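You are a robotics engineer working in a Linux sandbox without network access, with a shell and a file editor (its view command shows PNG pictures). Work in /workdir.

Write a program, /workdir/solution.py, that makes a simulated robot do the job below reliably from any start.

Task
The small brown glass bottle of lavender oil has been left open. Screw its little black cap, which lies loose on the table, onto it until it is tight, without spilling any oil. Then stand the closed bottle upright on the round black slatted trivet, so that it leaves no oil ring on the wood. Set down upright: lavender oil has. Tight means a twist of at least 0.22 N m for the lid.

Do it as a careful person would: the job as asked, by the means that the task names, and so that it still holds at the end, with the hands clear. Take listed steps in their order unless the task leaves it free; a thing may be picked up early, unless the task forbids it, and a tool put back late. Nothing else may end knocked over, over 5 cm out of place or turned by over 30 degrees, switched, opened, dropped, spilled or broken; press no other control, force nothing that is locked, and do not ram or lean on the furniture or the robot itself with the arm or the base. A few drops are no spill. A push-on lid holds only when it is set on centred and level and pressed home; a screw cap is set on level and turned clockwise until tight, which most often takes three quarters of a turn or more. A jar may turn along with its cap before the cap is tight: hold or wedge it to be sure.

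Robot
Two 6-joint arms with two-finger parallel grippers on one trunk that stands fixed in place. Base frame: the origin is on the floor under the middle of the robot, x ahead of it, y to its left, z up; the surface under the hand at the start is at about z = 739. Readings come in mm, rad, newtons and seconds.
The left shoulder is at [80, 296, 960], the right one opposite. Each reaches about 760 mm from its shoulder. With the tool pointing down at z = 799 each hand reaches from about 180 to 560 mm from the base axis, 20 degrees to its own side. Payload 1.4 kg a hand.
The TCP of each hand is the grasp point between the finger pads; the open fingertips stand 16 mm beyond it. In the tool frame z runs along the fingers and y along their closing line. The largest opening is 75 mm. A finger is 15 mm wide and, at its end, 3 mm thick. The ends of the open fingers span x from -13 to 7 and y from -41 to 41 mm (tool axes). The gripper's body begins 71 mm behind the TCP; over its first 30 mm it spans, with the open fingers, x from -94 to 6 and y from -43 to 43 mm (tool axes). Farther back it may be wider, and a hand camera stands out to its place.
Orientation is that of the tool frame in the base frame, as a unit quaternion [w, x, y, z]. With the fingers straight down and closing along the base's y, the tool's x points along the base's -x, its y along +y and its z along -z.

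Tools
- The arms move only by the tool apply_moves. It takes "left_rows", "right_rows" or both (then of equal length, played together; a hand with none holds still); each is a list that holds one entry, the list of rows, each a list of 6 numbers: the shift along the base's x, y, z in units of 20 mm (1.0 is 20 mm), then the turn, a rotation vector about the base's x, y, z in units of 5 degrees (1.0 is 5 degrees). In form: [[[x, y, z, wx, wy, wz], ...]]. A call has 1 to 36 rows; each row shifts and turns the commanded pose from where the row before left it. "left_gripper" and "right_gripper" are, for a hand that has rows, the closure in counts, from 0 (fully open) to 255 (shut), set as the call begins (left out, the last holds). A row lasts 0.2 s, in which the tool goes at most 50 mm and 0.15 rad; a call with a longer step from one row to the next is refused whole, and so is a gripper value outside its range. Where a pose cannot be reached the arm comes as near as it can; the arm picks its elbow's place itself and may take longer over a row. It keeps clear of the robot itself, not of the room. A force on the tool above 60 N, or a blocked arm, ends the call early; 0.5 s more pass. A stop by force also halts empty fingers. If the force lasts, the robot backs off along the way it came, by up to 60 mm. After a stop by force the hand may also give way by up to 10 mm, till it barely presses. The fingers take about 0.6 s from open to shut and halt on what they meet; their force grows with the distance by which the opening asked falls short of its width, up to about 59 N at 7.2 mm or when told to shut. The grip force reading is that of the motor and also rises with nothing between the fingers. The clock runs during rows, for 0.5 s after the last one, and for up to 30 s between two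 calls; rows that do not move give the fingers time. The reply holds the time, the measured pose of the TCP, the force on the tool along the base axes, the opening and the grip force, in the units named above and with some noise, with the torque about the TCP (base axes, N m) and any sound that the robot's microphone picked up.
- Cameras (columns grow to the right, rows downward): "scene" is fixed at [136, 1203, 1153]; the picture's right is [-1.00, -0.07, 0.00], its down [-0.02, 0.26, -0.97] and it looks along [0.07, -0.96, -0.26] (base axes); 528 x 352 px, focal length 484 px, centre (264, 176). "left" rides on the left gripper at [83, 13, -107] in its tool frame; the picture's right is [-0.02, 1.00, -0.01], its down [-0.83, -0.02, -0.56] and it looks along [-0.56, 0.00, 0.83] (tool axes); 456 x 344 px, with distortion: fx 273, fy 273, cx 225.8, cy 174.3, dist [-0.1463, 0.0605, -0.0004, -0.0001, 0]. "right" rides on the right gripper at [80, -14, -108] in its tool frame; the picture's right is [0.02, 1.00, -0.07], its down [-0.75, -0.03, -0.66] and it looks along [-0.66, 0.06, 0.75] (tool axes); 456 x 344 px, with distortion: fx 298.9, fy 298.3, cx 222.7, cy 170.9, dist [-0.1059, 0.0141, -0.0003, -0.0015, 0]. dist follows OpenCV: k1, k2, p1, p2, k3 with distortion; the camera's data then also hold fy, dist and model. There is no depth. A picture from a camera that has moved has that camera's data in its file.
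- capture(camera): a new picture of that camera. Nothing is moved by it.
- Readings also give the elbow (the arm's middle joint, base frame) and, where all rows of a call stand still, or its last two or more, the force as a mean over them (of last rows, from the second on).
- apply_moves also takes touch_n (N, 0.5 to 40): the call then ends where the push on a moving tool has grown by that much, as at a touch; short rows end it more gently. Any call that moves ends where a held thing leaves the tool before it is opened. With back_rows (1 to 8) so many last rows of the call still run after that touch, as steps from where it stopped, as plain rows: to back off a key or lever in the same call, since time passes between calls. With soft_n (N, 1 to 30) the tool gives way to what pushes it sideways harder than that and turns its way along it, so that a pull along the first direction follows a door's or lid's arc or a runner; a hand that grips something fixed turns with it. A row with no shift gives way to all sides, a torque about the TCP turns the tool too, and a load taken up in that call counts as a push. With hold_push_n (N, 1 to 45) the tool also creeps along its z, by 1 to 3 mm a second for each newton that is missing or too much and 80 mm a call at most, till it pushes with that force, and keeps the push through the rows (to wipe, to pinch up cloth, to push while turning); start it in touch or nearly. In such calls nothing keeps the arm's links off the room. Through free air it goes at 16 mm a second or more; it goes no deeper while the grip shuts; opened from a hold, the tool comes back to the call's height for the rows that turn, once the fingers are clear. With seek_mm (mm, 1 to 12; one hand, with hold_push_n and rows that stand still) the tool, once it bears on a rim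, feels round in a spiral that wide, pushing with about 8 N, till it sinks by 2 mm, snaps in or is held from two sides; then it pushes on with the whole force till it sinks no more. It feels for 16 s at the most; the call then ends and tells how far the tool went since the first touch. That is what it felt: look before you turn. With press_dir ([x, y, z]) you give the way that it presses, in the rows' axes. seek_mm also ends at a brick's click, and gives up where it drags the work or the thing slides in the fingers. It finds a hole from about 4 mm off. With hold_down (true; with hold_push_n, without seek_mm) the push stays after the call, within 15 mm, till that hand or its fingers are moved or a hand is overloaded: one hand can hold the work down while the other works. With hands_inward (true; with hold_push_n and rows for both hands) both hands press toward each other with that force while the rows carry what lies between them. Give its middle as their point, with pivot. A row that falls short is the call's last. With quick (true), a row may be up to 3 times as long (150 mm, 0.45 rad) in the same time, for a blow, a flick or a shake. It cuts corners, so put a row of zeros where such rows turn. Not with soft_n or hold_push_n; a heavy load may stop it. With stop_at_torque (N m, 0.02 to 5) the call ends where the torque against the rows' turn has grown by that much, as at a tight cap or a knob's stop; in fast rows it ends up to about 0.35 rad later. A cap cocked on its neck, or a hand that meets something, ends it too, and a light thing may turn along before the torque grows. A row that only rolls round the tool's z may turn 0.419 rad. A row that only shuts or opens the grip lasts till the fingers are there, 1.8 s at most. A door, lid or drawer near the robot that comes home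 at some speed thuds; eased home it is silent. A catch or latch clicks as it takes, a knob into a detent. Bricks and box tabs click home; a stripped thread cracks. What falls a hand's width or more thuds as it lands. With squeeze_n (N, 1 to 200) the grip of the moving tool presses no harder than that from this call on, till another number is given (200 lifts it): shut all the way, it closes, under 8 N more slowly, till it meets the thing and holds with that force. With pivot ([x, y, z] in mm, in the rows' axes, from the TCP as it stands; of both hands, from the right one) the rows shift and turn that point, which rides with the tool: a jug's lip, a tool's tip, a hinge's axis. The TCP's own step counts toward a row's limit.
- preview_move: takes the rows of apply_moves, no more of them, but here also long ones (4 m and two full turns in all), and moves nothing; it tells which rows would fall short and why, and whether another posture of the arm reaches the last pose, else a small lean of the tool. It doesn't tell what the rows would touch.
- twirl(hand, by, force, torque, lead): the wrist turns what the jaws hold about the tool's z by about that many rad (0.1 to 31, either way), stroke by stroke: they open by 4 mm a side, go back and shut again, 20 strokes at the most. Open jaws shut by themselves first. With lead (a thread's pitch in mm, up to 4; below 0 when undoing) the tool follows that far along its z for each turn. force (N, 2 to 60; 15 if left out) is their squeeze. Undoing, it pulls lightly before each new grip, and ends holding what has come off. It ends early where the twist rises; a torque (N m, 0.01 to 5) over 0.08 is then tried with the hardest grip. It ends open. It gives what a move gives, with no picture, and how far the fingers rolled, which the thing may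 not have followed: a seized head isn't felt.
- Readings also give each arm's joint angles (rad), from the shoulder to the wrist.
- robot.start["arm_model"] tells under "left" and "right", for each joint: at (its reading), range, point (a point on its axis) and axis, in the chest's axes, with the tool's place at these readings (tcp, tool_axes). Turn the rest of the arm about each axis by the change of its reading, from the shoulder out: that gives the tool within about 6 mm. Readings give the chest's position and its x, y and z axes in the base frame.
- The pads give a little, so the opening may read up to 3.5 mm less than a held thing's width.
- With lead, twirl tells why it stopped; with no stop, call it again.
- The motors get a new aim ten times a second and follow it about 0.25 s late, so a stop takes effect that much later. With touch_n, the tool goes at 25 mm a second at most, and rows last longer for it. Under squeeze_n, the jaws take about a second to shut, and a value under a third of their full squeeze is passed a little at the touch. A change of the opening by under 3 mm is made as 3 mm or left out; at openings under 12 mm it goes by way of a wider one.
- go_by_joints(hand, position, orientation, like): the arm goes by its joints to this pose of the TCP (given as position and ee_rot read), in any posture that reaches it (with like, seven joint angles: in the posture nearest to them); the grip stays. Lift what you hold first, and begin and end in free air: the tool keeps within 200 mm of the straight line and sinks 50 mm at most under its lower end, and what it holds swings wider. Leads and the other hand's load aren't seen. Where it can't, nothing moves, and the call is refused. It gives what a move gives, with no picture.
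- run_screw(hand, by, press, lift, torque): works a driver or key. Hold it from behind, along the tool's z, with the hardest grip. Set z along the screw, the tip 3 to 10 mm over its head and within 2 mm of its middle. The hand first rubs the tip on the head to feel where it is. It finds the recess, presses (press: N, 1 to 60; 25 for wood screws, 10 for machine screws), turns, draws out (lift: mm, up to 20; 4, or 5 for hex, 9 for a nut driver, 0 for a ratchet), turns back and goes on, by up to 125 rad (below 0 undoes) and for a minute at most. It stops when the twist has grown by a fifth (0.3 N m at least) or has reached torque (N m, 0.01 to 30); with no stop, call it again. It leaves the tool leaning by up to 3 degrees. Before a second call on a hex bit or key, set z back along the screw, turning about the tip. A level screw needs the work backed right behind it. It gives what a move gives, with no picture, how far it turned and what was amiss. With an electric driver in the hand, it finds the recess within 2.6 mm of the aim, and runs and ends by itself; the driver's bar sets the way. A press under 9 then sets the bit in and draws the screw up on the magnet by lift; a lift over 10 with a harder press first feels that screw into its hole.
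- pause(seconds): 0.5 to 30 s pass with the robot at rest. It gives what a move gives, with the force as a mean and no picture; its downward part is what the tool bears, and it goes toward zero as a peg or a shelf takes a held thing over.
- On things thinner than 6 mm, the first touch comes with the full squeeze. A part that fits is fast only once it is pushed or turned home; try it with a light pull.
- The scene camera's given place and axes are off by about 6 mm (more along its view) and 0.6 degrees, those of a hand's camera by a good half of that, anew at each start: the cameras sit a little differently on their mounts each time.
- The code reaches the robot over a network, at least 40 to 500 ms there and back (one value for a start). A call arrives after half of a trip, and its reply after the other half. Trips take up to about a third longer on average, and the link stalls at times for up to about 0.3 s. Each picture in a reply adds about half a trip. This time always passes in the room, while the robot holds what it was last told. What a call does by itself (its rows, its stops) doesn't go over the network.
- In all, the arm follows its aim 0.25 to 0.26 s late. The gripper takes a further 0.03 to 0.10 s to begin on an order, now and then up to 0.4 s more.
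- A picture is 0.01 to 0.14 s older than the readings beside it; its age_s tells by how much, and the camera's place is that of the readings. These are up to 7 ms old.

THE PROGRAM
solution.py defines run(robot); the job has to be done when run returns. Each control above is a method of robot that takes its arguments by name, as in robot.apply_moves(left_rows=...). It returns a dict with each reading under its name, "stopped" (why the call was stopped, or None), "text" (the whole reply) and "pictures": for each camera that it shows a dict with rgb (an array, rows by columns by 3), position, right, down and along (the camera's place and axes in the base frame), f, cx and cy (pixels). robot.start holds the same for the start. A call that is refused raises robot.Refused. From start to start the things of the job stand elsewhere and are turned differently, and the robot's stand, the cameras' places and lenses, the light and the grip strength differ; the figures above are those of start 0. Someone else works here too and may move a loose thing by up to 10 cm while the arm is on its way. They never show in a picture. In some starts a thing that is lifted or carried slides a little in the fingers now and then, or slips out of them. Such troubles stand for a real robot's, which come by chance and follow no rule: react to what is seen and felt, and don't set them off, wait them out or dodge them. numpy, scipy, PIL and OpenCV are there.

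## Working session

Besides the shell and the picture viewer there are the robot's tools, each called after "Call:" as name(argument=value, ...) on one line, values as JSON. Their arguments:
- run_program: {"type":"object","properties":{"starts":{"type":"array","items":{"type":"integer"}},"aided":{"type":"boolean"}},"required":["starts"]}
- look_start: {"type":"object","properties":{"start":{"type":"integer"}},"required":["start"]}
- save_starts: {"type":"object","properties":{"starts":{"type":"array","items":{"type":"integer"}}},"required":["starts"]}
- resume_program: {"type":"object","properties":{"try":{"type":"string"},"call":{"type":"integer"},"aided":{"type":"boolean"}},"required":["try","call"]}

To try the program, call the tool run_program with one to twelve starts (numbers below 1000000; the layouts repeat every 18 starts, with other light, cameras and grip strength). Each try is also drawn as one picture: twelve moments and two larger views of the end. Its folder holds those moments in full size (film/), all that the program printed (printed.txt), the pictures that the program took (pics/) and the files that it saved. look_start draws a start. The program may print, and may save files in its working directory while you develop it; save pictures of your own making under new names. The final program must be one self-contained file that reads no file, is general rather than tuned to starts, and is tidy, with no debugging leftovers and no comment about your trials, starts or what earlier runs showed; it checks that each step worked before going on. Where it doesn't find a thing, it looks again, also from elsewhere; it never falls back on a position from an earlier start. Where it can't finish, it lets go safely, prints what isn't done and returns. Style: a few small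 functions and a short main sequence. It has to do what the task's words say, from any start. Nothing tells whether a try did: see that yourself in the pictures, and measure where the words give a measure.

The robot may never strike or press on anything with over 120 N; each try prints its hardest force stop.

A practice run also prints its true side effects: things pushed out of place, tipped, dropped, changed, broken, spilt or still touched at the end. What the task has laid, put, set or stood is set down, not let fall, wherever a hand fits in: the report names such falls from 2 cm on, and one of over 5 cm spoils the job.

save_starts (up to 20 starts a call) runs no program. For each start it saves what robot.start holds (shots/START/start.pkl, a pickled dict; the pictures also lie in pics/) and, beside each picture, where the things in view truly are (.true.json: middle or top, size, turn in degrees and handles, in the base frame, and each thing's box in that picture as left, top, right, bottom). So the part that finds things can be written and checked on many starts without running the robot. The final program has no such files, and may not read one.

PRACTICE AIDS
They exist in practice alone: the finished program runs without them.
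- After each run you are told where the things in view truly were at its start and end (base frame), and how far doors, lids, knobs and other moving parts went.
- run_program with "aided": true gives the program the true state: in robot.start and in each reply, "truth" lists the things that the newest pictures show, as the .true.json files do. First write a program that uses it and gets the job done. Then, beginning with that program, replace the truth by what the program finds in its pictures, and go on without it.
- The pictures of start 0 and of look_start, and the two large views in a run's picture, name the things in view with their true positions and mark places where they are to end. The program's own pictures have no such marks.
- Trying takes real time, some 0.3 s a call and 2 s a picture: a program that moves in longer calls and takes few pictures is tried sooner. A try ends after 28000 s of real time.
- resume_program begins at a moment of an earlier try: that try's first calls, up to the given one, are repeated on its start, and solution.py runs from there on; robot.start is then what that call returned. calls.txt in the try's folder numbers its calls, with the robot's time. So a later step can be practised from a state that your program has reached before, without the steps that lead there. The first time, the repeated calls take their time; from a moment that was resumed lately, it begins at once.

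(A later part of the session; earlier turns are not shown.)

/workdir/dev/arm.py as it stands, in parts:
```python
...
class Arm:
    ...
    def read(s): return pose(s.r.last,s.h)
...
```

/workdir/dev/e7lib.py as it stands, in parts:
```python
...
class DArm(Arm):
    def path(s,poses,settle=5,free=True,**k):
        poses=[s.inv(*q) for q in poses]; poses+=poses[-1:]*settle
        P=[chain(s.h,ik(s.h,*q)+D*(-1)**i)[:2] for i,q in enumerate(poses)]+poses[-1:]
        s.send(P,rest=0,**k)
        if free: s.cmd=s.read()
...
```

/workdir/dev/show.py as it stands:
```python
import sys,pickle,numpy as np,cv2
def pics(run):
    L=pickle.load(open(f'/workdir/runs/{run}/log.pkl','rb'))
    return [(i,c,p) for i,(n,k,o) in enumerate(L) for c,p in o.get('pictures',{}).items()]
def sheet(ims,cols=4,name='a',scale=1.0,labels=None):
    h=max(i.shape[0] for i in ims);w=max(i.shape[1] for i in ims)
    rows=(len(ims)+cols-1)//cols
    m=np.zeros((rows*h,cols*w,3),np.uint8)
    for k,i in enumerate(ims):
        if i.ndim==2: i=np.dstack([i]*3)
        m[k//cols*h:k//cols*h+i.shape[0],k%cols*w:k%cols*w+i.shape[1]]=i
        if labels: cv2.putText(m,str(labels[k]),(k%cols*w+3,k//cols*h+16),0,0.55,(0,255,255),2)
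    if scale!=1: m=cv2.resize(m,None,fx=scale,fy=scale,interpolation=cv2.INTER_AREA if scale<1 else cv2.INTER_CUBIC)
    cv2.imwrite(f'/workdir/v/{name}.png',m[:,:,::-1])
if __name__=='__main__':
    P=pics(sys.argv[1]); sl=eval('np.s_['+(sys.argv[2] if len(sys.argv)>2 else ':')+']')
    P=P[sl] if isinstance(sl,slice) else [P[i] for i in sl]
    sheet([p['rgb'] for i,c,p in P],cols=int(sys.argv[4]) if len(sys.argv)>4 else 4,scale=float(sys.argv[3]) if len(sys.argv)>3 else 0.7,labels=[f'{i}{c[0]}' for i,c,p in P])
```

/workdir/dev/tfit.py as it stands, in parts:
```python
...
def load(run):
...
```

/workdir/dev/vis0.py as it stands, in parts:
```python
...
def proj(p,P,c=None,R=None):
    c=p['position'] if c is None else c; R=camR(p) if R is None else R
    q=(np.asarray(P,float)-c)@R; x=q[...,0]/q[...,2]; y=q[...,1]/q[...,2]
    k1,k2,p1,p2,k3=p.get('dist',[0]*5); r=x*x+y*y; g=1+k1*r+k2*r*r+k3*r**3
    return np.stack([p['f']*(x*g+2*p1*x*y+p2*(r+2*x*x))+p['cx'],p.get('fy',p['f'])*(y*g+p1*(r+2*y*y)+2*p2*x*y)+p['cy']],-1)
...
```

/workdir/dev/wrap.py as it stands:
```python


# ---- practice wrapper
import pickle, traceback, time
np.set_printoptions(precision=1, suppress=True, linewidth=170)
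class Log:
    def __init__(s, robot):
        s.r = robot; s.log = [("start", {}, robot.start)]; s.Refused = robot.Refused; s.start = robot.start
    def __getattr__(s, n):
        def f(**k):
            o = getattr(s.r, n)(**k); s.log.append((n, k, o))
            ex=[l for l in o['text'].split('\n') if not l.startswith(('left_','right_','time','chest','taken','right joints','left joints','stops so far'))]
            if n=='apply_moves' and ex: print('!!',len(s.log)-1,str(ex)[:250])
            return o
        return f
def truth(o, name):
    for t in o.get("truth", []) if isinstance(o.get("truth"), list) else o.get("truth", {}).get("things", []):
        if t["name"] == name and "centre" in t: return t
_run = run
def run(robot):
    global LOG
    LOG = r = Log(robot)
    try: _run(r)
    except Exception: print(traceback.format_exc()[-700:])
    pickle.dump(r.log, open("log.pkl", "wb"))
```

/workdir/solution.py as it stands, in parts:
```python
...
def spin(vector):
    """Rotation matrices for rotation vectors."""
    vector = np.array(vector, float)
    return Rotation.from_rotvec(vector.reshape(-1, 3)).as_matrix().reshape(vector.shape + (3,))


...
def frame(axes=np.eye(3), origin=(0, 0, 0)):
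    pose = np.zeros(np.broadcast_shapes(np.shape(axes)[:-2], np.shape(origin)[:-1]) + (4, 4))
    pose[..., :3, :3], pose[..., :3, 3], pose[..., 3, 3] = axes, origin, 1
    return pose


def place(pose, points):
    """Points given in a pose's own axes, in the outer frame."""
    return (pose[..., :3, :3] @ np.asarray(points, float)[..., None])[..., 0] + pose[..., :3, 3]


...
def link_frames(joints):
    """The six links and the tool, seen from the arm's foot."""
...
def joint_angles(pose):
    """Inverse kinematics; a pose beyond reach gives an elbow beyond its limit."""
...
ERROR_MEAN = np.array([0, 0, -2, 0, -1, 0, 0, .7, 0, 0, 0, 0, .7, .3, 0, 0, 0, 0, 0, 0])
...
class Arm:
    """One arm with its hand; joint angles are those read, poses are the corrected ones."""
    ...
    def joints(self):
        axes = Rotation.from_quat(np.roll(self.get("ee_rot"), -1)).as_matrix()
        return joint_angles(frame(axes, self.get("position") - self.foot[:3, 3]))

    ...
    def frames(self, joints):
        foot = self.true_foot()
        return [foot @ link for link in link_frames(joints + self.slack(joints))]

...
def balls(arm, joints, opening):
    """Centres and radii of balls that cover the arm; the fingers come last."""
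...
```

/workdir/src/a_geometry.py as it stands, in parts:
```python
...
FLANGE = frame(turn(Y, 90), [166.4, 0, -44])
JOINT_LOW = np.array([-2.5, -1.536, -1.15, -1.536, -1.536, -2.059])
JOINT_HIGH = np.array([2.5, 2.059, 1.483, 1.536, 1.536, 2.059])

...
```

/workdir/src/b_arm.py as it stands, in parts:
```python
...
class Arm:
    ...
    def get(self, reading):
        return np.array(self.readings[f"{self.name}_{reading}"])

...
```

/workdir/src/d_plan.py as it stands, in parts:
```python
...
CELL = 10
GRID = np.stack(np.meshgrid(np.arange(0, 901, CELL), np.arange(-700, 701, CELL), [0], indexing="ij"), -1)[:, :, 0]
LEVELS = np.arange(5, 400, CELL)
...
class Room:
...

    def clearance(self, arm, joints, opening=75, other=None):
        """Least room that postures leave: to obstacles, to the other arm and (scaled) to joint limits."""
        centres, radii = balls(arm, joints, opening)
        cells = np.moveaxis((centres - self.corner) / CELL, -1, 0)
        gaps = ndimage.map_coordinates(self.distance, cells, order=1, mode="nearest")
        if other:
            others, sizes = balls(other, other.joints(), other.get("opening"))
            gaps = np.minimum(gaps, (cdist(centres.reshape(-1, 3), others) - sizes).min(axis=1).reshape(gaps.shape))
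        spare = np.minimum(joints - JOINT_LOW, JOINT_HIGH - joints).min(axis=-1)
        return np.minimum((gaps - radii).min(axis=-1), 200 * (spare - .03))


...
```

Call:
run_program(starts=[108,110,112,113,114,116,117,120,122,123,125], aided=true)

```text
start 108: the program ran to its end; ended at 134 s after 40 calls; force stops 0; side effects: none; picture: runs/021_start108/film.png
truly, at the start (base frame, mm): lavender oil bottle middle [383.0, 52.0, 779.0], turned -113.0 degrees; trivet top [304.0, 320.0, 757.0], turned 153.0 degrees; screw cap middle [239.0, -581.0, 1021.0], turned 15.0 degrees; glass water bottle middle [239.0, -581.0, 883.0], turned 15.0 degrees; trivet middle [304.0, 320.0, 748.0], turned 153.0 degrees; jar lid middle [513.0, 401.0, 860.0], turned 37.0 degrees; wooden spoon middle [550.0, -311.0, 901.0], turned -141.0 degrees; small cooking pot middle [507.0, -321.0, 850.0], turned 95.0 degrees; jam jar middle [513.0, 401.0, 800.0], turned 37.0 degrees; spray button middle [401.0, -657.0, 830.0], slid to -0.0 (shut 0.0, open 5.0); double hot plate middle [539.0, -461.0, 772.0], turned 103.0 degrees; spray bottle middle [401.0, -657.0, 781.0], turned 38.0 degrees; wooden spoon middle [596.0, -572.0, 901.0], turned -147.0 degrees; wide cooking pot middle [570.0, -600.0, 850.0], turned 95.0 degrees; glass jar middle [321.0, -741.0, 804.0], turned 45.0 degrees; double hot plate plug middle [550.0, 39.0, 791.0], turned 5.0 degrees
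truly, at the end (base frame, mm): lavender oil bottle middle [383.0, 52.0, 779.0], turned -113.0 degrees; trivet top [304.0, 320.0, 757.0], turned 153.0 degrees; wooden spoon middle [550.0, -311.0, 901.0], turned -141.0 degrees; small cooking pot middle [507.0, -321.0, 850.0], turned 95.0 degrees; jar lid middle [513.0, 401.0, 860.0], turned 37.0 degrees; trivet middle [304.0, 320.0, 748.0], turned 153.0 degrees; screw cap middle [239.0, -581.0, 1021.0], turned 15.0 degrees; jam jar middle [513.0, 401.0, 800.0], turned 37.0 degrees; glass water bottle middle [239.0, -581.0, 883.0], turned 15.0 degrees; double hot plate middle [539.0, -461.0, 772.0], turned 103.0 degrees; lid middle [222.0, -106.0, 748.0], turned 125.0 degrees; wooden spoon middle [596.0, -572.0, 901.0], turned -147.0 degrees; double hot plate cord middle [521.0, -82.0, 748.0]; wide cooking pot middle [570.0, -600.0, 850.0], turned 95.0 degrees; spray bottle middle [401.0, -657.0, 781.0], turned 38.0 degrees; double hot plate plug middle [550.0, 39.0, 791.0], turned 5.0 degrees
truly, parts that move: spray button slides from 0 (shut) to 5 (open) mm: -0 at the start, -0 to -0 on the way, -0 at the end; right heat knob turns from 0 (shut) to 130 (open) degrees: 0 at the start, 0 to 0 on the way, 0 at the end

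start 110: the program ran to its end; ended at 140 s after 40 calls; force stops 0; side effects: none; picture: runs/021_start110/film.png
truly, at the start (base frame, mm): lavender oil bottle middle [338.0, -101.0, 784.0], turned -12.0 degrees; trivet top [250.0, 135.0, 763.0], turned 146.0 degrees; trivet middle [250.0, 135.0, 754.0], turned 146.0 degrees; wooden spoon middle [531.0, -345.0, 906.0], turned -148.0 degrees; lid middle [218.0, -104.0, 753.0], turned 140.0 degrees; small cooking pot middle [488.0, -350.0, 856.0], turned 88.0 degrees; double hot plate plug middle [576.0, 1.0, 796.0], turned -2.0 degrees; double hot plate cord middle [531.0, -115.0, 753.0]; double hot plate middle [501.0, -493.0, 777.0], turned 95.0 degrees; jar lid middle [564.0, 353.0, 865.0], turned 51.0 degrees
truly, at the end (base frame, mm): lavender oil bottle middle [338.0, -101.0, 784.0], turned -12.0 degrees; trivet top [250.0, 135.0, 763.0], turned 146.0 degrees; wooden spoon middle [531.0, -345.0, 906.0], turned -148.0 degrees; small cooking pot middle [488.0, -350.0, 856.0], turned 88.0 degrees; trivet middle [250.0, 135.0, 754.0], turned 146.0 degrees; glass water bottle middle [194.0, -574.0, 888.0], turned 57.0 degrees; double hot plate middle [501.0, -493.0, 777.0], turned 95.0 degrees; lid middle [218.0, -104.0, 753.0], turned 140.0 degrees; wooden spoon middle [544.0, -610.0, 906.0], turned -154.0 degrees; double hot plate cord middle [531.0, -115.0, 753.0]; wide cooking pot middle [515.0, -635.0, 856.0], turned 88.0 degrees; spray bottle middle [334.0, -682.0, 786.0], turned 11.0 degrees; left heat knob middle [632.0, -559.0, 773.0], turned to 0.0 degrees (shut 0.0, open 130.0); double hot plate plug middle [576.0, 1.0, 796.0], turned -2.0 degrees
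truly, parts that move: left heat knob turns from 0 (shut) to 130 (open) degrees: 0 at the start, 0 to 0 on the way, 0 at the end; spray button slides from 0 (shut) to 5 (open) mm: -0 at the start, -0 to -0 on the way, -0 at the end

start 112: the program ran to its end; ended at 136 s after 41 calls; force stops 0; side effects: none; picture: runs/021_start112/film.png
truly, at the start (base frame, mm): lavender oil bottle middle [271.0, -174.0, 782.0], turned 107.0 degrees; trivet top [269.0, 107.0, 760.0], turned -160.0 degrees; trivet middle [269.0, 107.0, 751.0], turned -160.0 degrees; lid middle [216.0, -161.0, 751.0], turned 74.0 degrees; wooden spoon middle [519.0, -428.0, 905.0], turned -150.0 degrees; small cooking pot middle [475.0, -431.0, 854.0], turned 86.0 degrees; double hot plate plug middle [575.0, -83.0, 795.0], turned -4.0 degrees; double hot plate cord middle [526.0, -197.0, 752.0]; jar lid middle [574.0, 303.0, 863.0], turned 136.0 degrees; double hot plate middle [484.0, -574.0, 775.0], turned 94.0 degrees
truly, at the end (base frame, mm): lavender oil bottle middle [271.0, -174.0, 782.0], turned 107.0 degrees; trivet top [269.0, 107.0, 760.0], turned -160.0 degrees; wooden spoon middle [519.0, -428.0, 905.0], turned -150.0 degrees; small cooking pot middle [475.0, -431.0, 854.0], turned 86.0 degrees; lid middle [216.0, -161.0, 751.0], turned 74.0 degrees; jam jar middle [574.0, 303.0, 804.0], turned 136.0 degrees; trivet middle [269.0, 107.0, 751.0], turned -160.0 degrees; double hot plate cord middle [526.0, -197.0, 752.0]; double hot plate middle [484.0, -574.0, 775.0], turned 94.0 degrees; glass water bottle middle [190.0, -650.0, 887.0], turned -13.0 degrees; double hot plate plug middle [575.0, -83.0, 795.0], turned -4.0 degrees; wooden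 spoon middle [523.0, -693.0, 905.0], turned -156.0 degrees; spray button middle [317.0, -732.0, 834.0], slid to -0.0 (shut 0.0, open 5.0)
truly, parts that move: right heat knob turns from 0 (shut) to 130 (open) degrees: 0 at the start, 0 to 0 on the way, 0 at the end; spray button slides from 0 (shut) to 5 (open) mm: -0 at the start, -0 to -0 on the way, -0 at the end
!! 30 ["right hand out of reach, approached as far as the arm can: row 9 (row 9: the arm would meet the robot's body; short by 8.0 mm and 0.035 rad)"]
!! 33 ["right hand out of reach, approached as far as the arm can: row 8 (row 8: the arm would meet the robot's body; short by 8.0 mm and 0.105 rad)"]

start 113: the program ran to its end; ended at 123 s after 40 calls; force stops 0; side effects: none; picture: runs/021_start113/film.png
truly, at the start (base frame, mm): lavender oil bottle middle [300.0, -108.0, 785.0], turned -105.0 degrees; trivet top [243.0, 265.0, 763.0], turned 176.0 degrees; lid middle [249.0, -115.0, 754.0], turned 133.0 degrees; wooden spoon middle [586.0, -331.0, 908.0], turned -142.0 degrees; trivet middle [243.0, 265.0, 754.0], turned 176.0 degrees; small cooking pot middle [543.0, -341.0, 857.0], turned 94.0 degrees; double hot plate cord middle [562.0, -102.0, 755.0]; double hot plate plug middle [595.0, 18.0, 798.0], turned 4.0 degrees; jar lid middle [537.0, 357.0, 866.0], turned 82.0 degrees; jam jar middle [537.0, 357.0, 807.0], turned 82.0 degrees; glass water bottle middle [289.0, -599.0, 890.0], turned 9.0 degrees; double hot plate middle [572.0, -481.0, 778.0], turned 101.0 degrees
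truly, at the end (base frame, mm): lavender oil bottle middle [300.0, -108.0, 785.0], turned -105.0 degrees; trivet top [243.0, 265.0, 763.0], turned 176.0 degrees; wooden spoon middle [586.0, -331.0, 908.0], turned -142.0 degrees; trivet middle [243.0, 265.0, 754.0], turned 176.0 degrees; small cooking pot middle [543.0, -341.0, 857.0], turned 94.0 degrees; screw cap middle [289.0, -599.0, 1028.0], turned 9.0 degrees; glass water bottle middle [289.0, -599.0, 890.0], turned 9.0 degrees; lid middle [249.0, -115.0, 754.0], turned 133.0 degrees; double hot plate middle [572.0, -481.0, 778.0], turned 101.0 degrees; spray button middle [424.0, -666.0, 837.0], slid to -0.0 (shut 0.0, open 5.0); double hot plate cord middle [562.0, -102.0, 755.0]; wooden spoon middle [626.0, -593.0, 908.0], turned -148.0 degrees; spray bottle middle [424.0, -666.0, 787.0], turned 25.0 degrees; wide cooking pot middle [600.0, -621.0, 857.0], turned 94.0 degrees
truly, parts that move: right heat knob turns from 0 (shut) to 130 (open) degrees: 0 at the start, 0 to 0 on the way, 0 at the end; spray button slides from 0 (shut) to 5 (open) mm: -0 at the start, -0 to -0 on the way, -0 at the end

start 114: the program ran to its end; ended at 130 s after 38 calls; force stops 0; side effects: none; picture: runs/021_start114/film.png
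truly, at the start (base frame, mm): lavender oil bottle middle [421.0, -175.0, 787.0], turned -89.0 degrees; trivet top [262.0, 76.0, 766.0], turned 116.0 degrees; trivet middle [262.0, 76.0, 757.0], turned 116.0 degrees; wooden spoon middle [524.0, -373.0, 909.0], turned -146.0 degrees; small cooking pot middle [480.0, -379.0, 859.0], turned 90.0 degrees; lid middle [216.0, -141.0, 756.0], turned 61.0 degrees; double hot plate cord middle [517.0, -143.0, 756.0]; double hot plate plug middle [559.0, -26.0, 799.0], turned 0.0 degrees; double hot plate middle [498.0, -521.0, 780.0], turned 97.0 degrees
truly, at the end (base frame, mm): lavender oil bottle middle [421.0, -175.0, 787.0], turned -89.0 degrees; trivet top [262.0, 76.0, 766.0], turned 116.0 degrees; wooden spoon middle [524.0, -373.0, 909.0], turned -146.0 degrees; small cooking pot middle [480.0, -379.0, 859.0], turned 90.0 degrees; jar lid middle [533.0, 416.0, 868.0], turned 64.0 degrees; jam jar middle [533.0, 416.0, 808.0], turned 64.0 degrees; lid middle [216.0, -141.0, 756.0], turned 61.0 degrees; double hot plate middle [498.0, -521.0, 780.0], turned 97.0 degrees; glass water bottle middle [205.0, -611.0, 891.0], turned 73.0 degrees; trivet middle [262.0, 76.0, 757.0], turned 116.0 degrees; double hot plate cord middle [517.0, -143.0, 756.0]; wooden spoon middle [544.0, -637.0, 909.0], turned -152.0 degrees; double hot plate plug middle [559.0, -26.0, 799.0], turned 0.0 degrees; wide cooking pot middle [515.0, -663.0, 859.0], turned 90.0 degrees
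truly, parts that move: right heat knob turns from 0 (shut) to 130 (open) degrees: 0 at the start, 0 to 0 on the way, 0 at the end
!! 36 ["right hand out of reach, approached as far as the arm can: row 7 (row 7: the arm would meet the robot's body; short by 3.0 mm and 0.052 rad)"]

start 116: the program ran to its end; ended at 113 s after 39 calls; force stops 0; side effects: none; picture: runs/021_start116/film.png
truly, at the start (base frame, mm): lavender oil bottle middle [269.0, -189.0, 788.0], turned 64.0 degrees; trivet top [267.0, 156.0, 765.0], turned -20.0 degrees; trivet middle [267.0, 156.0, 756.0], turned -20.0 degrees; wooden spoon middle [505.0, -411.0, 910.0], turned -152.0 degrees; lid middle [229.0, -135.0, 757.0], turned 91.0 degrees; small cooking pot middle [461.0, -412.0, 859.0], turned 84.0 degrees; double hot plate cord middle [522.0, -181.0, 757.0]; double hot plate plug middle [576.0, -69.0, 800.0], turned -6.0 degrees; double hot plate middle [464.0, -555.0, 781.0], turned 91.0 degrees; jar lid middle [611.0, 286.0, 869.0], turned 59.0 degrees
truly, at the end (base frame, mm): lavender oil bottle middle [269.0, -189.0, 788.0], turned 64.0 degrees; trivet top [267.0, 156.0, 765.0], turned -20.0 degrees; wooden spoon middle [505.0, -411.0, 910.0], turned -152.0 degrees; small cooking pot middle [461.0, -412.0, 859.0], turned 84.0 degrees; trivet middle [267.0, 156.0, 756.0], turned -20.0 degrees; lid middle [229.0, -135.0, 757.0], turned 91.0 degrees; double hot plate cord middle [522.0, -181.0, 757.0]; jam jar middle [611.0, 286.0, 809.0], turned 59.0 degrees; double hot plate middle [464.0, -555.0, 781.0], turned 91.0 degrees; double hot plate plug middle [576.0, -69.0, 800.0], turned -6.0 degrees
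!! 29 ["right hand out of reach, approached as far as the arm can: row 7 (row 7: the arm would meet the robot's body; short by 16.0 mm and 0.052 rad)"]

start 117: the program ran to its end; ended at 135 s after 40 calls; force stops 0; side effects: none; picture: runs/021_start117/film.png
truly, at the start (base frame, mm): lavender oil bottle middle [445.0, -83.0, 784.0], turned 50.0 degrees; trivet top [253.0, 311.0, 762.0], turned 136.0 degrees; screw cap middle [215.0, -553.0, 1027.0], turned 22.0 degrees; glass water bottle middle [215.0, -553.0, 888.0], turned 22.0 degrees; spray button middle [362.0, -634.0, 836.0], slid to -0.0 (shut 0.0, open 5.0); spray bottle middle [362.0, -634.0, 786.0], turned 81.0 degrees; lid middle [215.0, -56.0, 753.0], turned 33.0 degrees; wooden spoon middle [537.0, -288.0, 906.0], turned -143.0 degrees; trivet middle [253.0, 311.0, 753.0], turned 136.0 degrees; wooden spoon middle [572.0, -550.0, 906.0], turned -149.0 degrees; glass jar middle [290.0, -708.0, 809.0], turned 42.0 degrees; double hot plate plug middle [552.0, 61.0, 796.0], turned 3.0 degrees; small cooking pot middle [494.0, -296.0, 855.0], turned 93.0 degrees; double hot plate middle [519.0, -437.0, 777.0], turned 100.0 degrees; wide cooking pot middle [545.0, -578.0, 855.0], turned 93.0 degrees; double hot plate cord middle [517.0, -58.0, 753.0]
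truly, at the end (base frame, mm): lavender oil bottle middle [445.0, -83.0, 784.0], turned 50.0 degrees; trivet top [253.0, 311.0, 762.0], turned 136.0 degrees; wooden spoon middle [537.0, -288.0, 906.0], turned -143.0 degrees; small cooking pot middle [494.0, -296.0, 855.0], turned 93.0 degrees; jar lid middle [495.0, 434.0, 865.0], turned 58.0 degrees; trivet middle [253.0, 311.0, 753.0], turned 136.0 degrees; screw cap middle [215.0, -553.0, 1027.0], turned 22.0 degrees; jam jar middle [495.0, 434.0, 805.0], turned 58.0 degrees; glass water bottle middle [215.0, -553.0, 888.0], turned 22.0 degrees; double hot plate middle [519.0, -437.0, 777.0], turned 100.0 degrees; wooden spoon middle [572.0, -550.0, 906.0], turned -149.0 degrees; wide cooking pot middle [545.0, -578.0, 855.0], turned 93.0 degrees; right heat knob middle [627.0, -338.0, 773.0], turned to 0.0 degrees (shut 0.0, open 130.0); lid middle [215.0, -56.0, 753.0], turned 33.0 degrees; spray bottle middle [362.0, -634.0, 786.0], turned 81.0 degrees; double hot plate plug middle [552.0, 61.0, 796.0], turned 3.0 degrees
truly, parts that move: spray button slides from 0 (shut) to 5 (open) mm: -0 at the start, -0 to -0 on the way, -0 at the end; right heat knob turns from 0 (shut) to 130 (open) degrees: 0 at the start, 0 to 0 on the way, 0 at the end; left heat knob turns from 0 (shut) to 130 (open) degrees: 0 at the start, 0 to 0 on the way, 0 at the end

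start 120: the program ran to its end; ended at 137 s after 39 calls; force stops 0; side effects: none; picture: runs/021_start120/film.png
truly, at the start (base frame, mm): lavender oil bottle middle [461.0, -97.0, 777.0], turned 154.0 degrees; trivet top [271.0, 132.0, 755.0], turned -4.0 degrees; trivet middle [271.0, 132.0, 746.0], turned -4.0 degrees; lid middle [217.0, -97.0, 746.0], turned 73.0 degrees; wooden spoon middle [537.0, -327.0, 899.0], turned -146.0 degrees; small cooking pot middle [494.0, -334.0, 849.0], turned 90.0 degrees; double hot plate cord middle [529.0, -97.0, 747.0]; double hot plate plug middle [570.0, 20.0, 789.0], turned 0.0 degrees; jar lid middle [561.0, 359.0, 858.0], turned 108.0 degrees; double hot plate middle [512.0, -476.0, 770.0], turned 97.0 degrees
truly, at the end (base frame, mm): lavender oil bottle middle [461.0, -97.0, 777.0], turned 154.0 degrees; trivet top [271.0, 132.0, 755.0], turned -4.0 degrees; wooden spoon middle [537.0, -327.0, 899.0], turned -146.0 degrees; small cooking pot middle [494.0, -334.0, 849.0], turned 90.0 degrees; glass water bottle middle [219.0, -572.0, 882.0], turned 4.0 degrees; trivet middle [271.0, 132.0, 746.0], turned -4.0 degrees; double hot plate middle [512.0, -476.0, 770.0], turned 97.0 degrees; lid middle [217.0, -97.0, 746.0], turned 73.0 degrees; wooden spoon middle [559.0, -592.0, 900.0], turned -152.0 degrees; spray button middle [353.0, -666.0, 829.0], slid to -0.0 (shut 0.0, open 5.0); double hot plate cord middle [529.0, -97.0, 747.0]; wide cooking pot middle [530.0, -617.0, 849.0], turned 90.0 degrees; spray bottle middle [353.0, -666.0, 779.0], turned 41.0 degrees; glass jar middle [269.0, -696.0, 803.0], turned 48.0 degrees; double hot plate plug middle [570.0, 20.0, 789.0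], turned 0.0 degrees
truly, parts that move: right heat knob turns from 0 (shut) to 130 (open) degrees: 0 at the start, 0 to 0 on the way, 0 at the end; left heat knob turns from 0 (shut) to 130 (open) degrees: 0 at the start, 0 to 0 on the way, 0 at the end; spray button slides from 0 (shut) to 5 (open) mm: -0 at the start, -0 to -0 on the way, -0 at the end

start 122: the program ran to its end; ended at 120 s after 40 calls; force stops 0; side effects: none; picture: runs/021_start122/film.png
truly, at the start (base frame, mm): lavender oil bottle middle [489.0, -94.0, 784.0], turned -171.0 degrees; trivet top [432.0, 211.0, 763.0], turned -54.0 degrees; lid middle [271.0, -23.0, 753.0], turned 99.0 degrees; trivet middle [432.0, 211.0, 753.0], turned -54.0 degrees; wooden spoon middle [579.0, -277.0, 906.0], turned -146.0 degrees; small cooking pot middle [536.0, -283.0, 855.0], turned 90.0 degrees; double hot plate cord middle [572.0, -46.0, 753.0]; screw cap middle [257.0, -503.0, 1026.0], turned -22.0 degrees; double hot plate plug middle [613.0, 71.0, 796.0], turned 0.0 degrees; glass water bottle middle [257.0, -503.0, 888.0], turned -22.0 degrees; double hot plate middle [554.0, -425.0, 777.0], turned 97.0 degrees; jar lid middle [574.0, 457.0, 865.0], turned 87.0 degrees
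truly, at the end (base frame, mm): lavender oil bottle middle [489.0, -94.0, 784.0], turned -171.0 degrees; trivet top [432.0, 211.0, 763.0], turned -54.0 degrees; screw cap middle [257.0, -503.0, 1026.0], turned -22.0 degrees; glass water bottle middle [257.0, -503.0, 888.0], turned -22.0 degrees; wooden spoon middle [579.0, -277.0, 906.0], turned -146.0 degrees; small cooking pot middle [536.0, -283.0, 855.0], turned 90.0 degrees; trivet middle [432.0, 211.0, 753.0], turned -54.0 degrees; double hot plate middle [554.0, -425.0, 777.0], turned 97.0 degrees; wooden spoon middle [600.0, -541.0, 906.0], turned -152.0 degrees; spray bottle middle [391.0, -613.0, 786.0], turned 78.0 degrees; wide cooking pot middle [572.0, -567.0, 855.0], turned 90.0 degrees; lid middle [271.0, -23.0, 753.0], turned 99.0 degrees; glass jar middle [304.0, -673.0, 809.0], turned 10.0 degrees; double hot plate plug middle [613.0, 71.0, 796.0], turned 0.0 degrees; double hot plate cord middle [572.0, -46.0, 753.0]
truly, parts that move: right heat knob turns from 0 (shut) to 130 (open) degrees: 0 at the start, 0 to 0 on the way, 0 at the end

start 123: the program ran to its end; ended at 109 s after 38 calls; force stops 0; side effects: none; picture: runs/021_start123/film.png
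truly, at the start (base frame, mm): lavender oil bottle middle [246.0, -173.0, 782.0], turned -131.0 degrees; trivet top [296.0, 212.0, 761.0], turned -52.0 degrees; wooden spoon middle [549.0, -354.0, 904.0], turned -146.0 degrees; small cooking pot middle [506.0, -361.0, 853.0], turned 90.0 degrees; trivet middle [296.0, 212.0, 752.0], turned -52.0 degrees; lid middle [232.0, -111.0, 751.0], turned 103.0 degrees; double hot plate cord middle [539.0, -124.0, 751.0]; double hot plate plug middle [579.0, -6.0, 794.0], turned 0.0 degrees; double hot plate middle [526.0, -503.0, 775.0], turned 98.0 degrees
truly, at the end (base frame, mm): lavender oil bottle middle [246.0, -173.0, 782.0], turned -131.0 degrees; trivet top [296.0, 212.0, 761.0], turned -52.0 degrees; wooden spoon middle [549.0, -354.0, 904.0], turned -146.0 degrees; small cooking pot middle [506.0, -361.0, 853.0], turned 90.0 degrees; trivet middle [296.0, 212.0, 752.0], turned -52.0 degrees; screw cap middle [213.0, -598.0, 1025.0], turned 4.0 degrees; glass water bottle middle [213.0, -598.0, 886.0], turned 4.0 degrees; lid middle [232.0, -111.0, 751.0], turned 103.0 degrees; double hot plate middle [526.0, -503.0, 775.0], turned 98.0 degrees; double hot plate cord middle [539.0, -124.0, 751.0]; wooden spoon middle [574.0, -618.0, 904.0], turned -151.0 degrees; wide cooking pot middle [546.0, -644.0, 853.0], turned 90.0 degrees; spray bottle middle [364.0, -680.0, 784.0], turned 20.0 degrees; double hot plate plug middle [579.0, -6.0, 794.0], turned 0.0 degrees
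truly, parts that move: spray button slides from 0 (shut) to 5 (open) mm: -0 at the start, -0 to -0 on the way, -0 at the end
!! 28 ["right hand out of reach, approached as far as the arm can: row 7 (row 7: the arm would meet the robot's body; short by 14.0 mm and 0.052 rad)"]
!! 31 ["right hand out of reach, approached as far as the arm can: row 9 (row 9: the arm would meet the robot's body; short by 9.0 mm and 0.105 rad)"]

start 125: the program ran to its end; ended at 118 s after 38 calls; force stops 0; side effects: none; picture: runs/021_start125/film.png
truly, at the start (base frame, mm): lavender oil bottle middle [585.0, 78.0, 783.0], turned -174.0 degrees; trivet top [572.0, -341.0, 761.0], turned -37.0 degrees; wooden spoon middle [373.0, 266.0, 905.0], turned 32.0 degrees; double hot plate plug middle [330.0, -81.0, 795.0], turned 178.0 degrees; small cooking pot middle [416.0, 271.0, 855.0], turned -92.0 degrees; double hot plate cord middle [374.0, 35.0, 753.0]; right heat knob middle [287.0, 322.0, 772.0], turned to 0.0 degrees (shut 0.0, open 130.0); double hot plate middle [402.0, 413.0, 776.0], turned -84.0 degrees; trivet middle [572.0, -341.0, 752.0], turned -37.0 degrees; jar lid middle [325.0, -537.0, 864.0], turned -102.0 degrees; wooden spoon middle [358.0, 530.0, 906.0], turned 27.0 degrees; jam jar middle [325.0, -537.0, 804.0], turned -102.0 degrees
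truly, at the end (base frame, mm): lavender oil bottle middle [585.0, 78.0, 783.0], turned -174.0 degrees; trivet top [572.0, -341.0, 761.0], turned -37.0 degrees; wooden spoon middle [373.0, 266.0, 905.0], turned 32.0 degrees; small cooking pot middle [416.0, 271.0, 855.0], turned -92.0 degrees; wooden spoon middle [358.0, 530.0, 906.0], turned 27.0 degrees; jar lid middle [325.0, -537.0, 864.0], turned -102.0 degrees; double hot plate middle [402.0, 413.0, 776.0], turned -84.0 degrees; wide cooking pot middle [387.0, 555.0, 855.0], turned -92.0 degrees; jam jar middle [325.0, -537.0, 804.0], turned -102.0 degrees; double hot plate plug middle [330.0, -81.0, 795.0], turned 178.0 degrees; trivet middle [572.0, -341.0, 752.0], turned -37.0 degrees; double hot plate cord middle [374.0, 35.0, 753.0]; screw cap middle [692.0, 494.0, 1026.0], turned 179.0 degrees; glass water bottle middle [692.0, 494.0, 888.0], turned 179.0 degrees; spray bottle middle [573.0, 598.0, 785.0], turned 158.0 degrees
truly, parts that move: right heat knob turns from 0 (shut) to 130 (open) degrees: 0 at the start, 0 to 0 on the way, 0 at the end
```

```bash
cd /workdir
cat > dev/t2.py <<'E'
import sys,time; sys.path.insert(0,'/workdir')
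from solution import *
for s,i,row in ((112,30,9),(112,33,8),(114,36,7),(116,29,7),(123,28,7),(123,31,9)):
    log=pickle.load(open(f'/workdir/runs/021_start{s}/log.pkl','rb'))
    j=i-1
    while 'right_position' not in log[j][2]: j-=1
    R=Arm(None,log[j][2],'right'); R.error=ERROR_MEAN*0; P=link_frames(R.joints())[-1]
    for k,r in enumerate(log[i][1]['right_rows'][0][:row+1]):
        P=frame(spin(np.radians(r[3:])*5)@P[:3,:3],P[:3,3]+np.array(r[:3])*20)
        if k>=row-2:
            q=joint_angles(P); c,rad=balls(R,q,75); F=R.frames(q)[1]
            up=np.array([place(F,[0,0,z]) for z in range(0,200,30)]+[[60,-300,z] for z in (870,900,930)]); d=cdist(c[4:],up).min(1)-rad[4:]
            print(s,k+1==row,np.degrees(q),P[:3,3]+[60,-300,960],d.min().round(),d.argmin()+4,c[4+d.argmin()])
E
python3 dev/t2.py
```

```text
112 False [ 85.7 -39.1  47.   73.1 -31.1 -89.6] [ 193.3 -175.3  999.1] 71.0 29 [  83.5 -211.9  994.3]
112 True [ 86.1 -45.   53.7  73.1 -30.4 -94.8] [ 189.6 -192.4  976.1] 41.0 29 [  83.3 -238.5  974.3]
112 False [ 85.7 -45.9  54.7  72.4 -30.8 -95.3] [ 191.1 -193.9  974.1] 40.0 29 [  84.8 -239.9  971. ]
112 False [  4.3 -52.1  48.5  72.6  17.9  92.8] [ 185.6 -197.4  993.9] 63.0 28 [ 137.  -302.3 1001.5]
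112 True [  2.1 -51.9  50.5  73.7  19.6  96.4] [ 182.6 -198.5  984.6] 48.0 28 [ 125.8 -299.2  991.9]
112 False [ -0.1 -51.7  52.5  74.7  21.3 100.1] [ 179.6 -199.4  975.7] 34.0 28 [ 114.8 -295.1  983.5]
114 False [ 84.8 -48.4  48.9  75.6 -28.5 -66.7] [ 183.4 -211.3  993.8] 67.0 27 [  93.1 -219.2  991.5]
114 True [ 87.1 -49.   50.8  76.7 -29.5 -70.8] [ 182.7 -213.2  988.1] 57.0 27 [  93.6 -229.9  984.5]
114 False [ 86.7 -49.9  51.8  75.9 -29.9 -71.3] [ 184.3 -214.4  985.8] 55.0 29 [  68.7 -221.5  982.5]
116 False [ 84.1 -36.4  45.6  74.1 -29.7 -89.5] [ 194.1 -175.8  997.1] 74.0 29 [  83.3 -209.6  996.5]
116 True [ 85.2 -47.1  54.2  74.1 -30.2 -95.9] [ 190.6 -199.2  976.1] 36.0 29 [  84.3 -245.2  974.2]
116 False [ 84.8 -48.   55.2  73.4 -30.7 -96.3] [ 192.1 -200.6  973.9] 35.0 29 [  85.8 -246.6  970.8]
123 False [ 80.7 -39.1  44.6  73.4 -25.7 -92.8] [ 193.7 -175.6 1000.3] 77.0 29 [  83.1 -209.6 1003.8]
123 True [  81.1  -50.3   53.2   73.1  -25.4 -100. ] [ 188.1 -197.   978.5] 38.0 29 [  82.2 -243.8  980.2]
123 False [  80.7  -51.2   54.2   72.4  -25.9 -100.5] [ 189.7 -198.3  976.3] 36.0 29 [  83.7 -245.   976.7]
123 False [  8.8 -47.9  51.6  66.2  23.5 104.8] [ 197.  -172.3  987.8] 63.0 28 [ 141.2 -273.8  985.8]
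123 True [  6.9 -47.7  53.8  67.1  25.3 108.9] [ 194.1 -174.3  977.8] 51.0 28 [ 130.  -270.7  977.4]
123 False [  6.6 -48.7  54.8  66.4  24.8 108.5] [ 194.1 -176.1  974.1] 50.0 28 [ 129.8 -272.4  973.6]
```

```bash
cd /workdir && python3 - <<'E'
s=open('src/a_geometry.py').read().replace("[-2.5, -1.536, -1.15,","[-2.0, -.6, -1.15,").replace("[2.5, 2.059, 1.483","[2.0, 2.059, 1.483"); open('src/a_geometry.py','w').write(s)
s=open('src/d_plan.py').read()
a=s.index("        beam = "); b=s.index("    def clearance")
s=s[:a]+'''        x, y, z = GRID[..., :1], GRID[..., 1:2], table + LEVELS
        beam = (x <= 160) & (abs(y) <= 440) & (z < 865)
        posts = (np.hypot(x - 60, abs(y) - 300) < 60) & (z < 1020) | (np.hypot(x - 40, y) < 50)
        self.distance = CELL * (ndimage.distance_transform_edt((LEVELS > heights[..., None]) & ~beam & ~posts) - .5)

'''+s[b:]
open('src/d_plan.py','w').write(s)
E
cat > dev/data.py <<'E'
import pickle,glob,numpy as np,cv2,sys
sys.path.insert(0,'/workdir/dev')
from show import sheet
RUNS=['020_start109']+[f'021_start{s}' for s in (108,110,112,113,114,116,117,120,122,123,125)]
NAMES={'cap':'lid','bottle':'lavender oil bottle','trivet':'trivet'}
def load(run):
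    log=pickle.load(open(f'/workdir/runs/{run}/log.pkl','rb')); last=log[0][2]; V=[]; T={}
    for i,(n,k,o) in enumerate(log):
        if 'left_position' in o: last=o
        tr=o.get('truth',[]); tr=tr if isinstance(tr,list) else tr.get('things',[])
        for t in tr:
            for a,b in NAMES.items():
                if t['name']==b and 'centre' in t and a not in T: T[a]=np.array(t['centre'])-[0,0,t['size'][2]/2]; T[a+'_size']=t['size']; T[a+'_yaw']=t['yaw']
        for c,p in o.get('pictures',{}).items():
            if c!='scene': V.append((c,p,last))
    return V,T
E
cat > dev/t3.py <<'E'
from data import *
from scipy import ndimage
ims=[]
for run in RUNS[1:9]:
    V,T=load(run)
    for c,p,o in (V[5],V[12]):
        L=np.log(cv2.GaussianBlur(p['rgb'].astype(np.float32),(0,0),.8)+12)
        red=L[...,0]-L[...,1]; yel=L[...,1]-L[...,2]; lum=L[...,:2].mean(-1)
        sel=(lum>np.percentile(lum,60))&(yel>.15); t=np.median(L[sel],0); print(run,c,(np.exp(t)-12).round(),red[sel].std().round(3),np.percentile(yel[sel],[5,50,95]).round(2))
        ims+=[p['rgb'],np.clip(np.dstack([128+500*(red-(t[0]-t[1])),128+80*(lum-t[:2].mean()),128-300*(yel-(t[1]-t[2]))]),0,255).astype(np.uint8)]
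sheet(ims[:24],cols=6,scale=.7)
E
cd dev && python3 t3.py
```

```text
021_start108 left [197. 172. 112.] 0.01 [0.33 0.39 0.43]
021_start108 right [172. 152. 111.] 0.015 [0.22 0.29 0.33]
021_start110 left [213. 189. 115.] 0.007 [0.41 0.47 0.5 ]
021_start110 right [187. 152. 108.] 0.013 [0.27 0.31 0.35]
021_start112 left [201. 163. 124.] 0.013 [0.22 0.26 0.3 ]
021_start112 right [229. 197. 146.] 0.013 [0.23 0.28 0.31]
021_start113 left [244. 209. 138.] 0.012 [0.33 0.38 0.41]
021_start113 right [203. 172. 125.] 0.01 [0.25 0.31 0.34]
021_start114 left [240. 214. 133.] 0.028 [0.36 0.45 0.5 ]
021_start114 right [202. 167. 125.] 0.009 [0.22 0.27 0.29]
021_start116 left [196. 175. 118.] 0.007 [0.33 0.36 0.39]
021_start116 right [211. 187. 129.] 0.01 [0.3  0.34 0.36]
021_start117 left [209. 183. 112.] 0.023 [0.37 0.45 0.5 ]
021_start117 right [212. 188. 131.] 0.009 [0.28 0.33 0.37]
021_start120 left [225. 203. 124.] 0.012 [0.38 0.47 0.51]
021_start120 right [192. 168. 102.] 0.012 [0.39 0.46 0.5 ]
```

View /workdir/v/a.png

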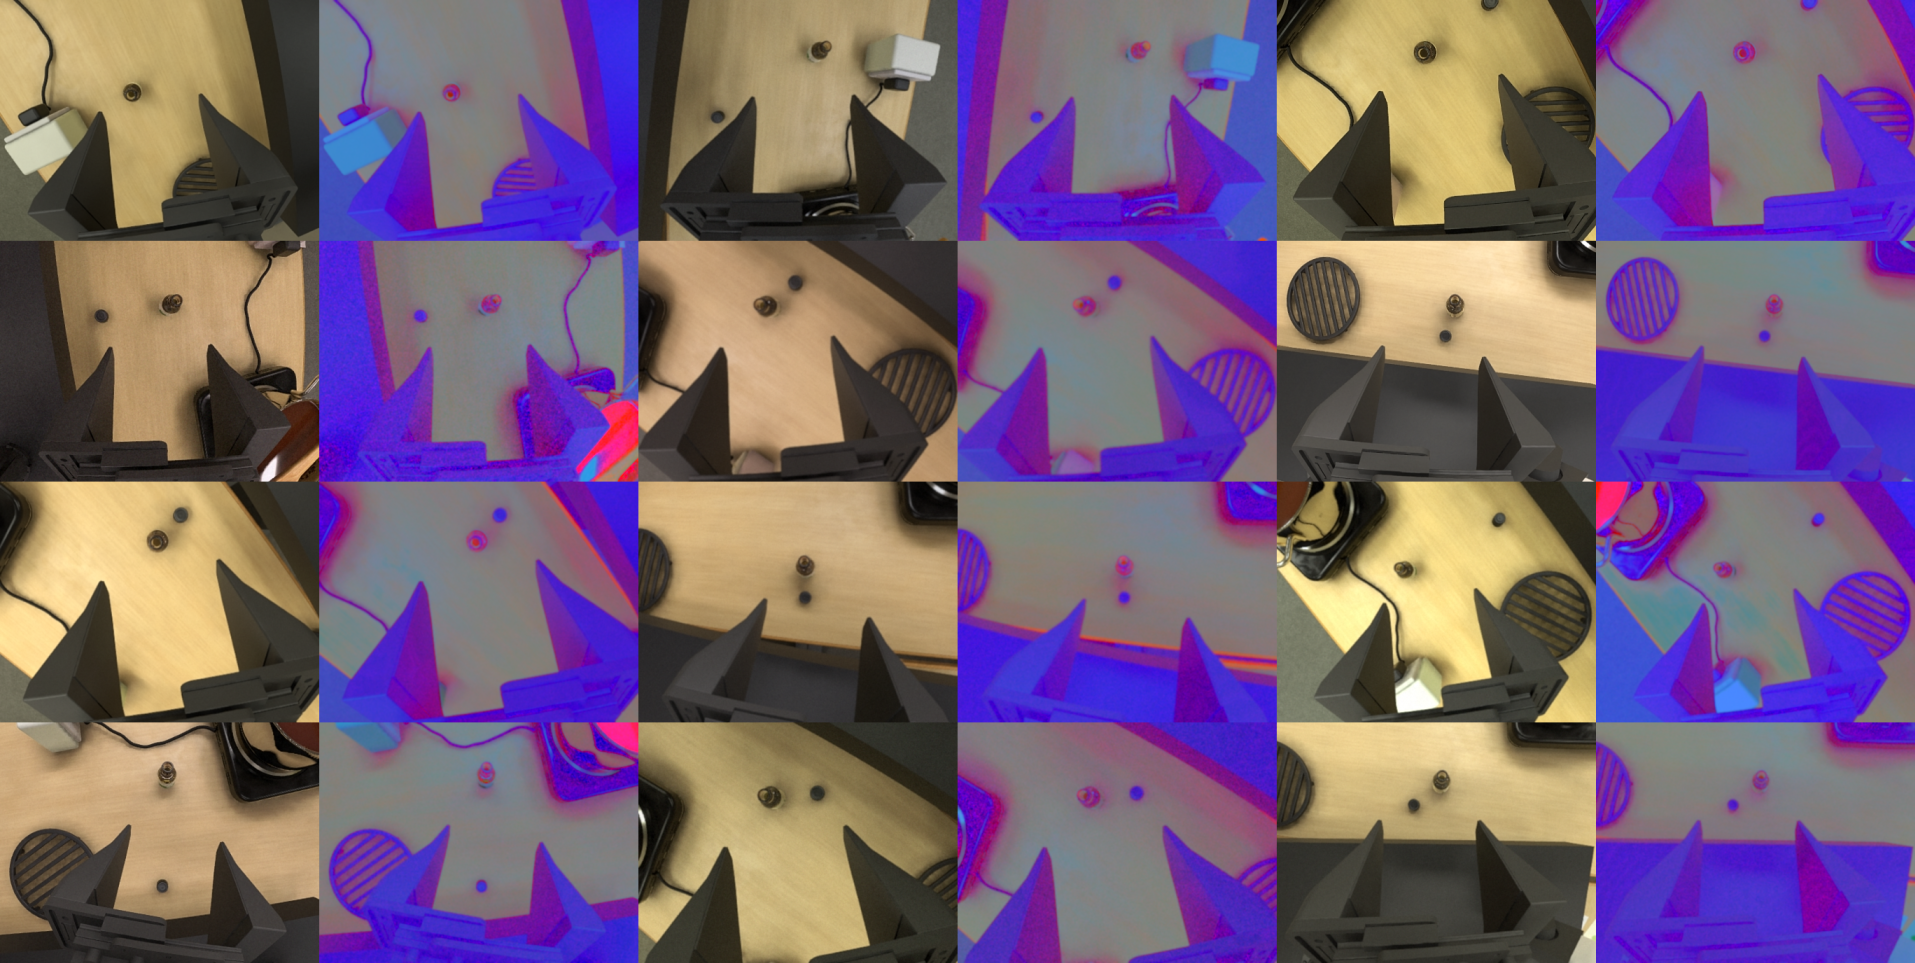

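```bash
cd /workdir/dev && cat > t3.py <<'E'
from data import *
exec(open('vis0.py').read())
ims=[]
for run in RUNS[:12]:
    V,T=load(run); n=0
    for c,p,o in V[::2]+V[1::2]:
        u=proj(p,T['bottle']+[0,0,40]).astype(int)
        if 45<u[0]<410 and 45<u[1]<150 and n<3:
            n+=1; ims.append(cv2.resize(p['rgb'][u[1]-45:u[1]+45,u[0]-45:u[0]+45],None,fx=2.4,fy=2.4,interpolation=cv2.INTER_CUBIC))
o=pickle.load(open('/workdir/shots/16/start.pkl','rb')); ims[-1]=cv2.resize(o['pictures']['scene']['rgb'][268:340,90:162],None,fx=3,fy=3,interpolation=cv2.INTER_CUBIC)
sheet(ims,cols=9)
E
python3 t3.py
```

```text
(no output)
```

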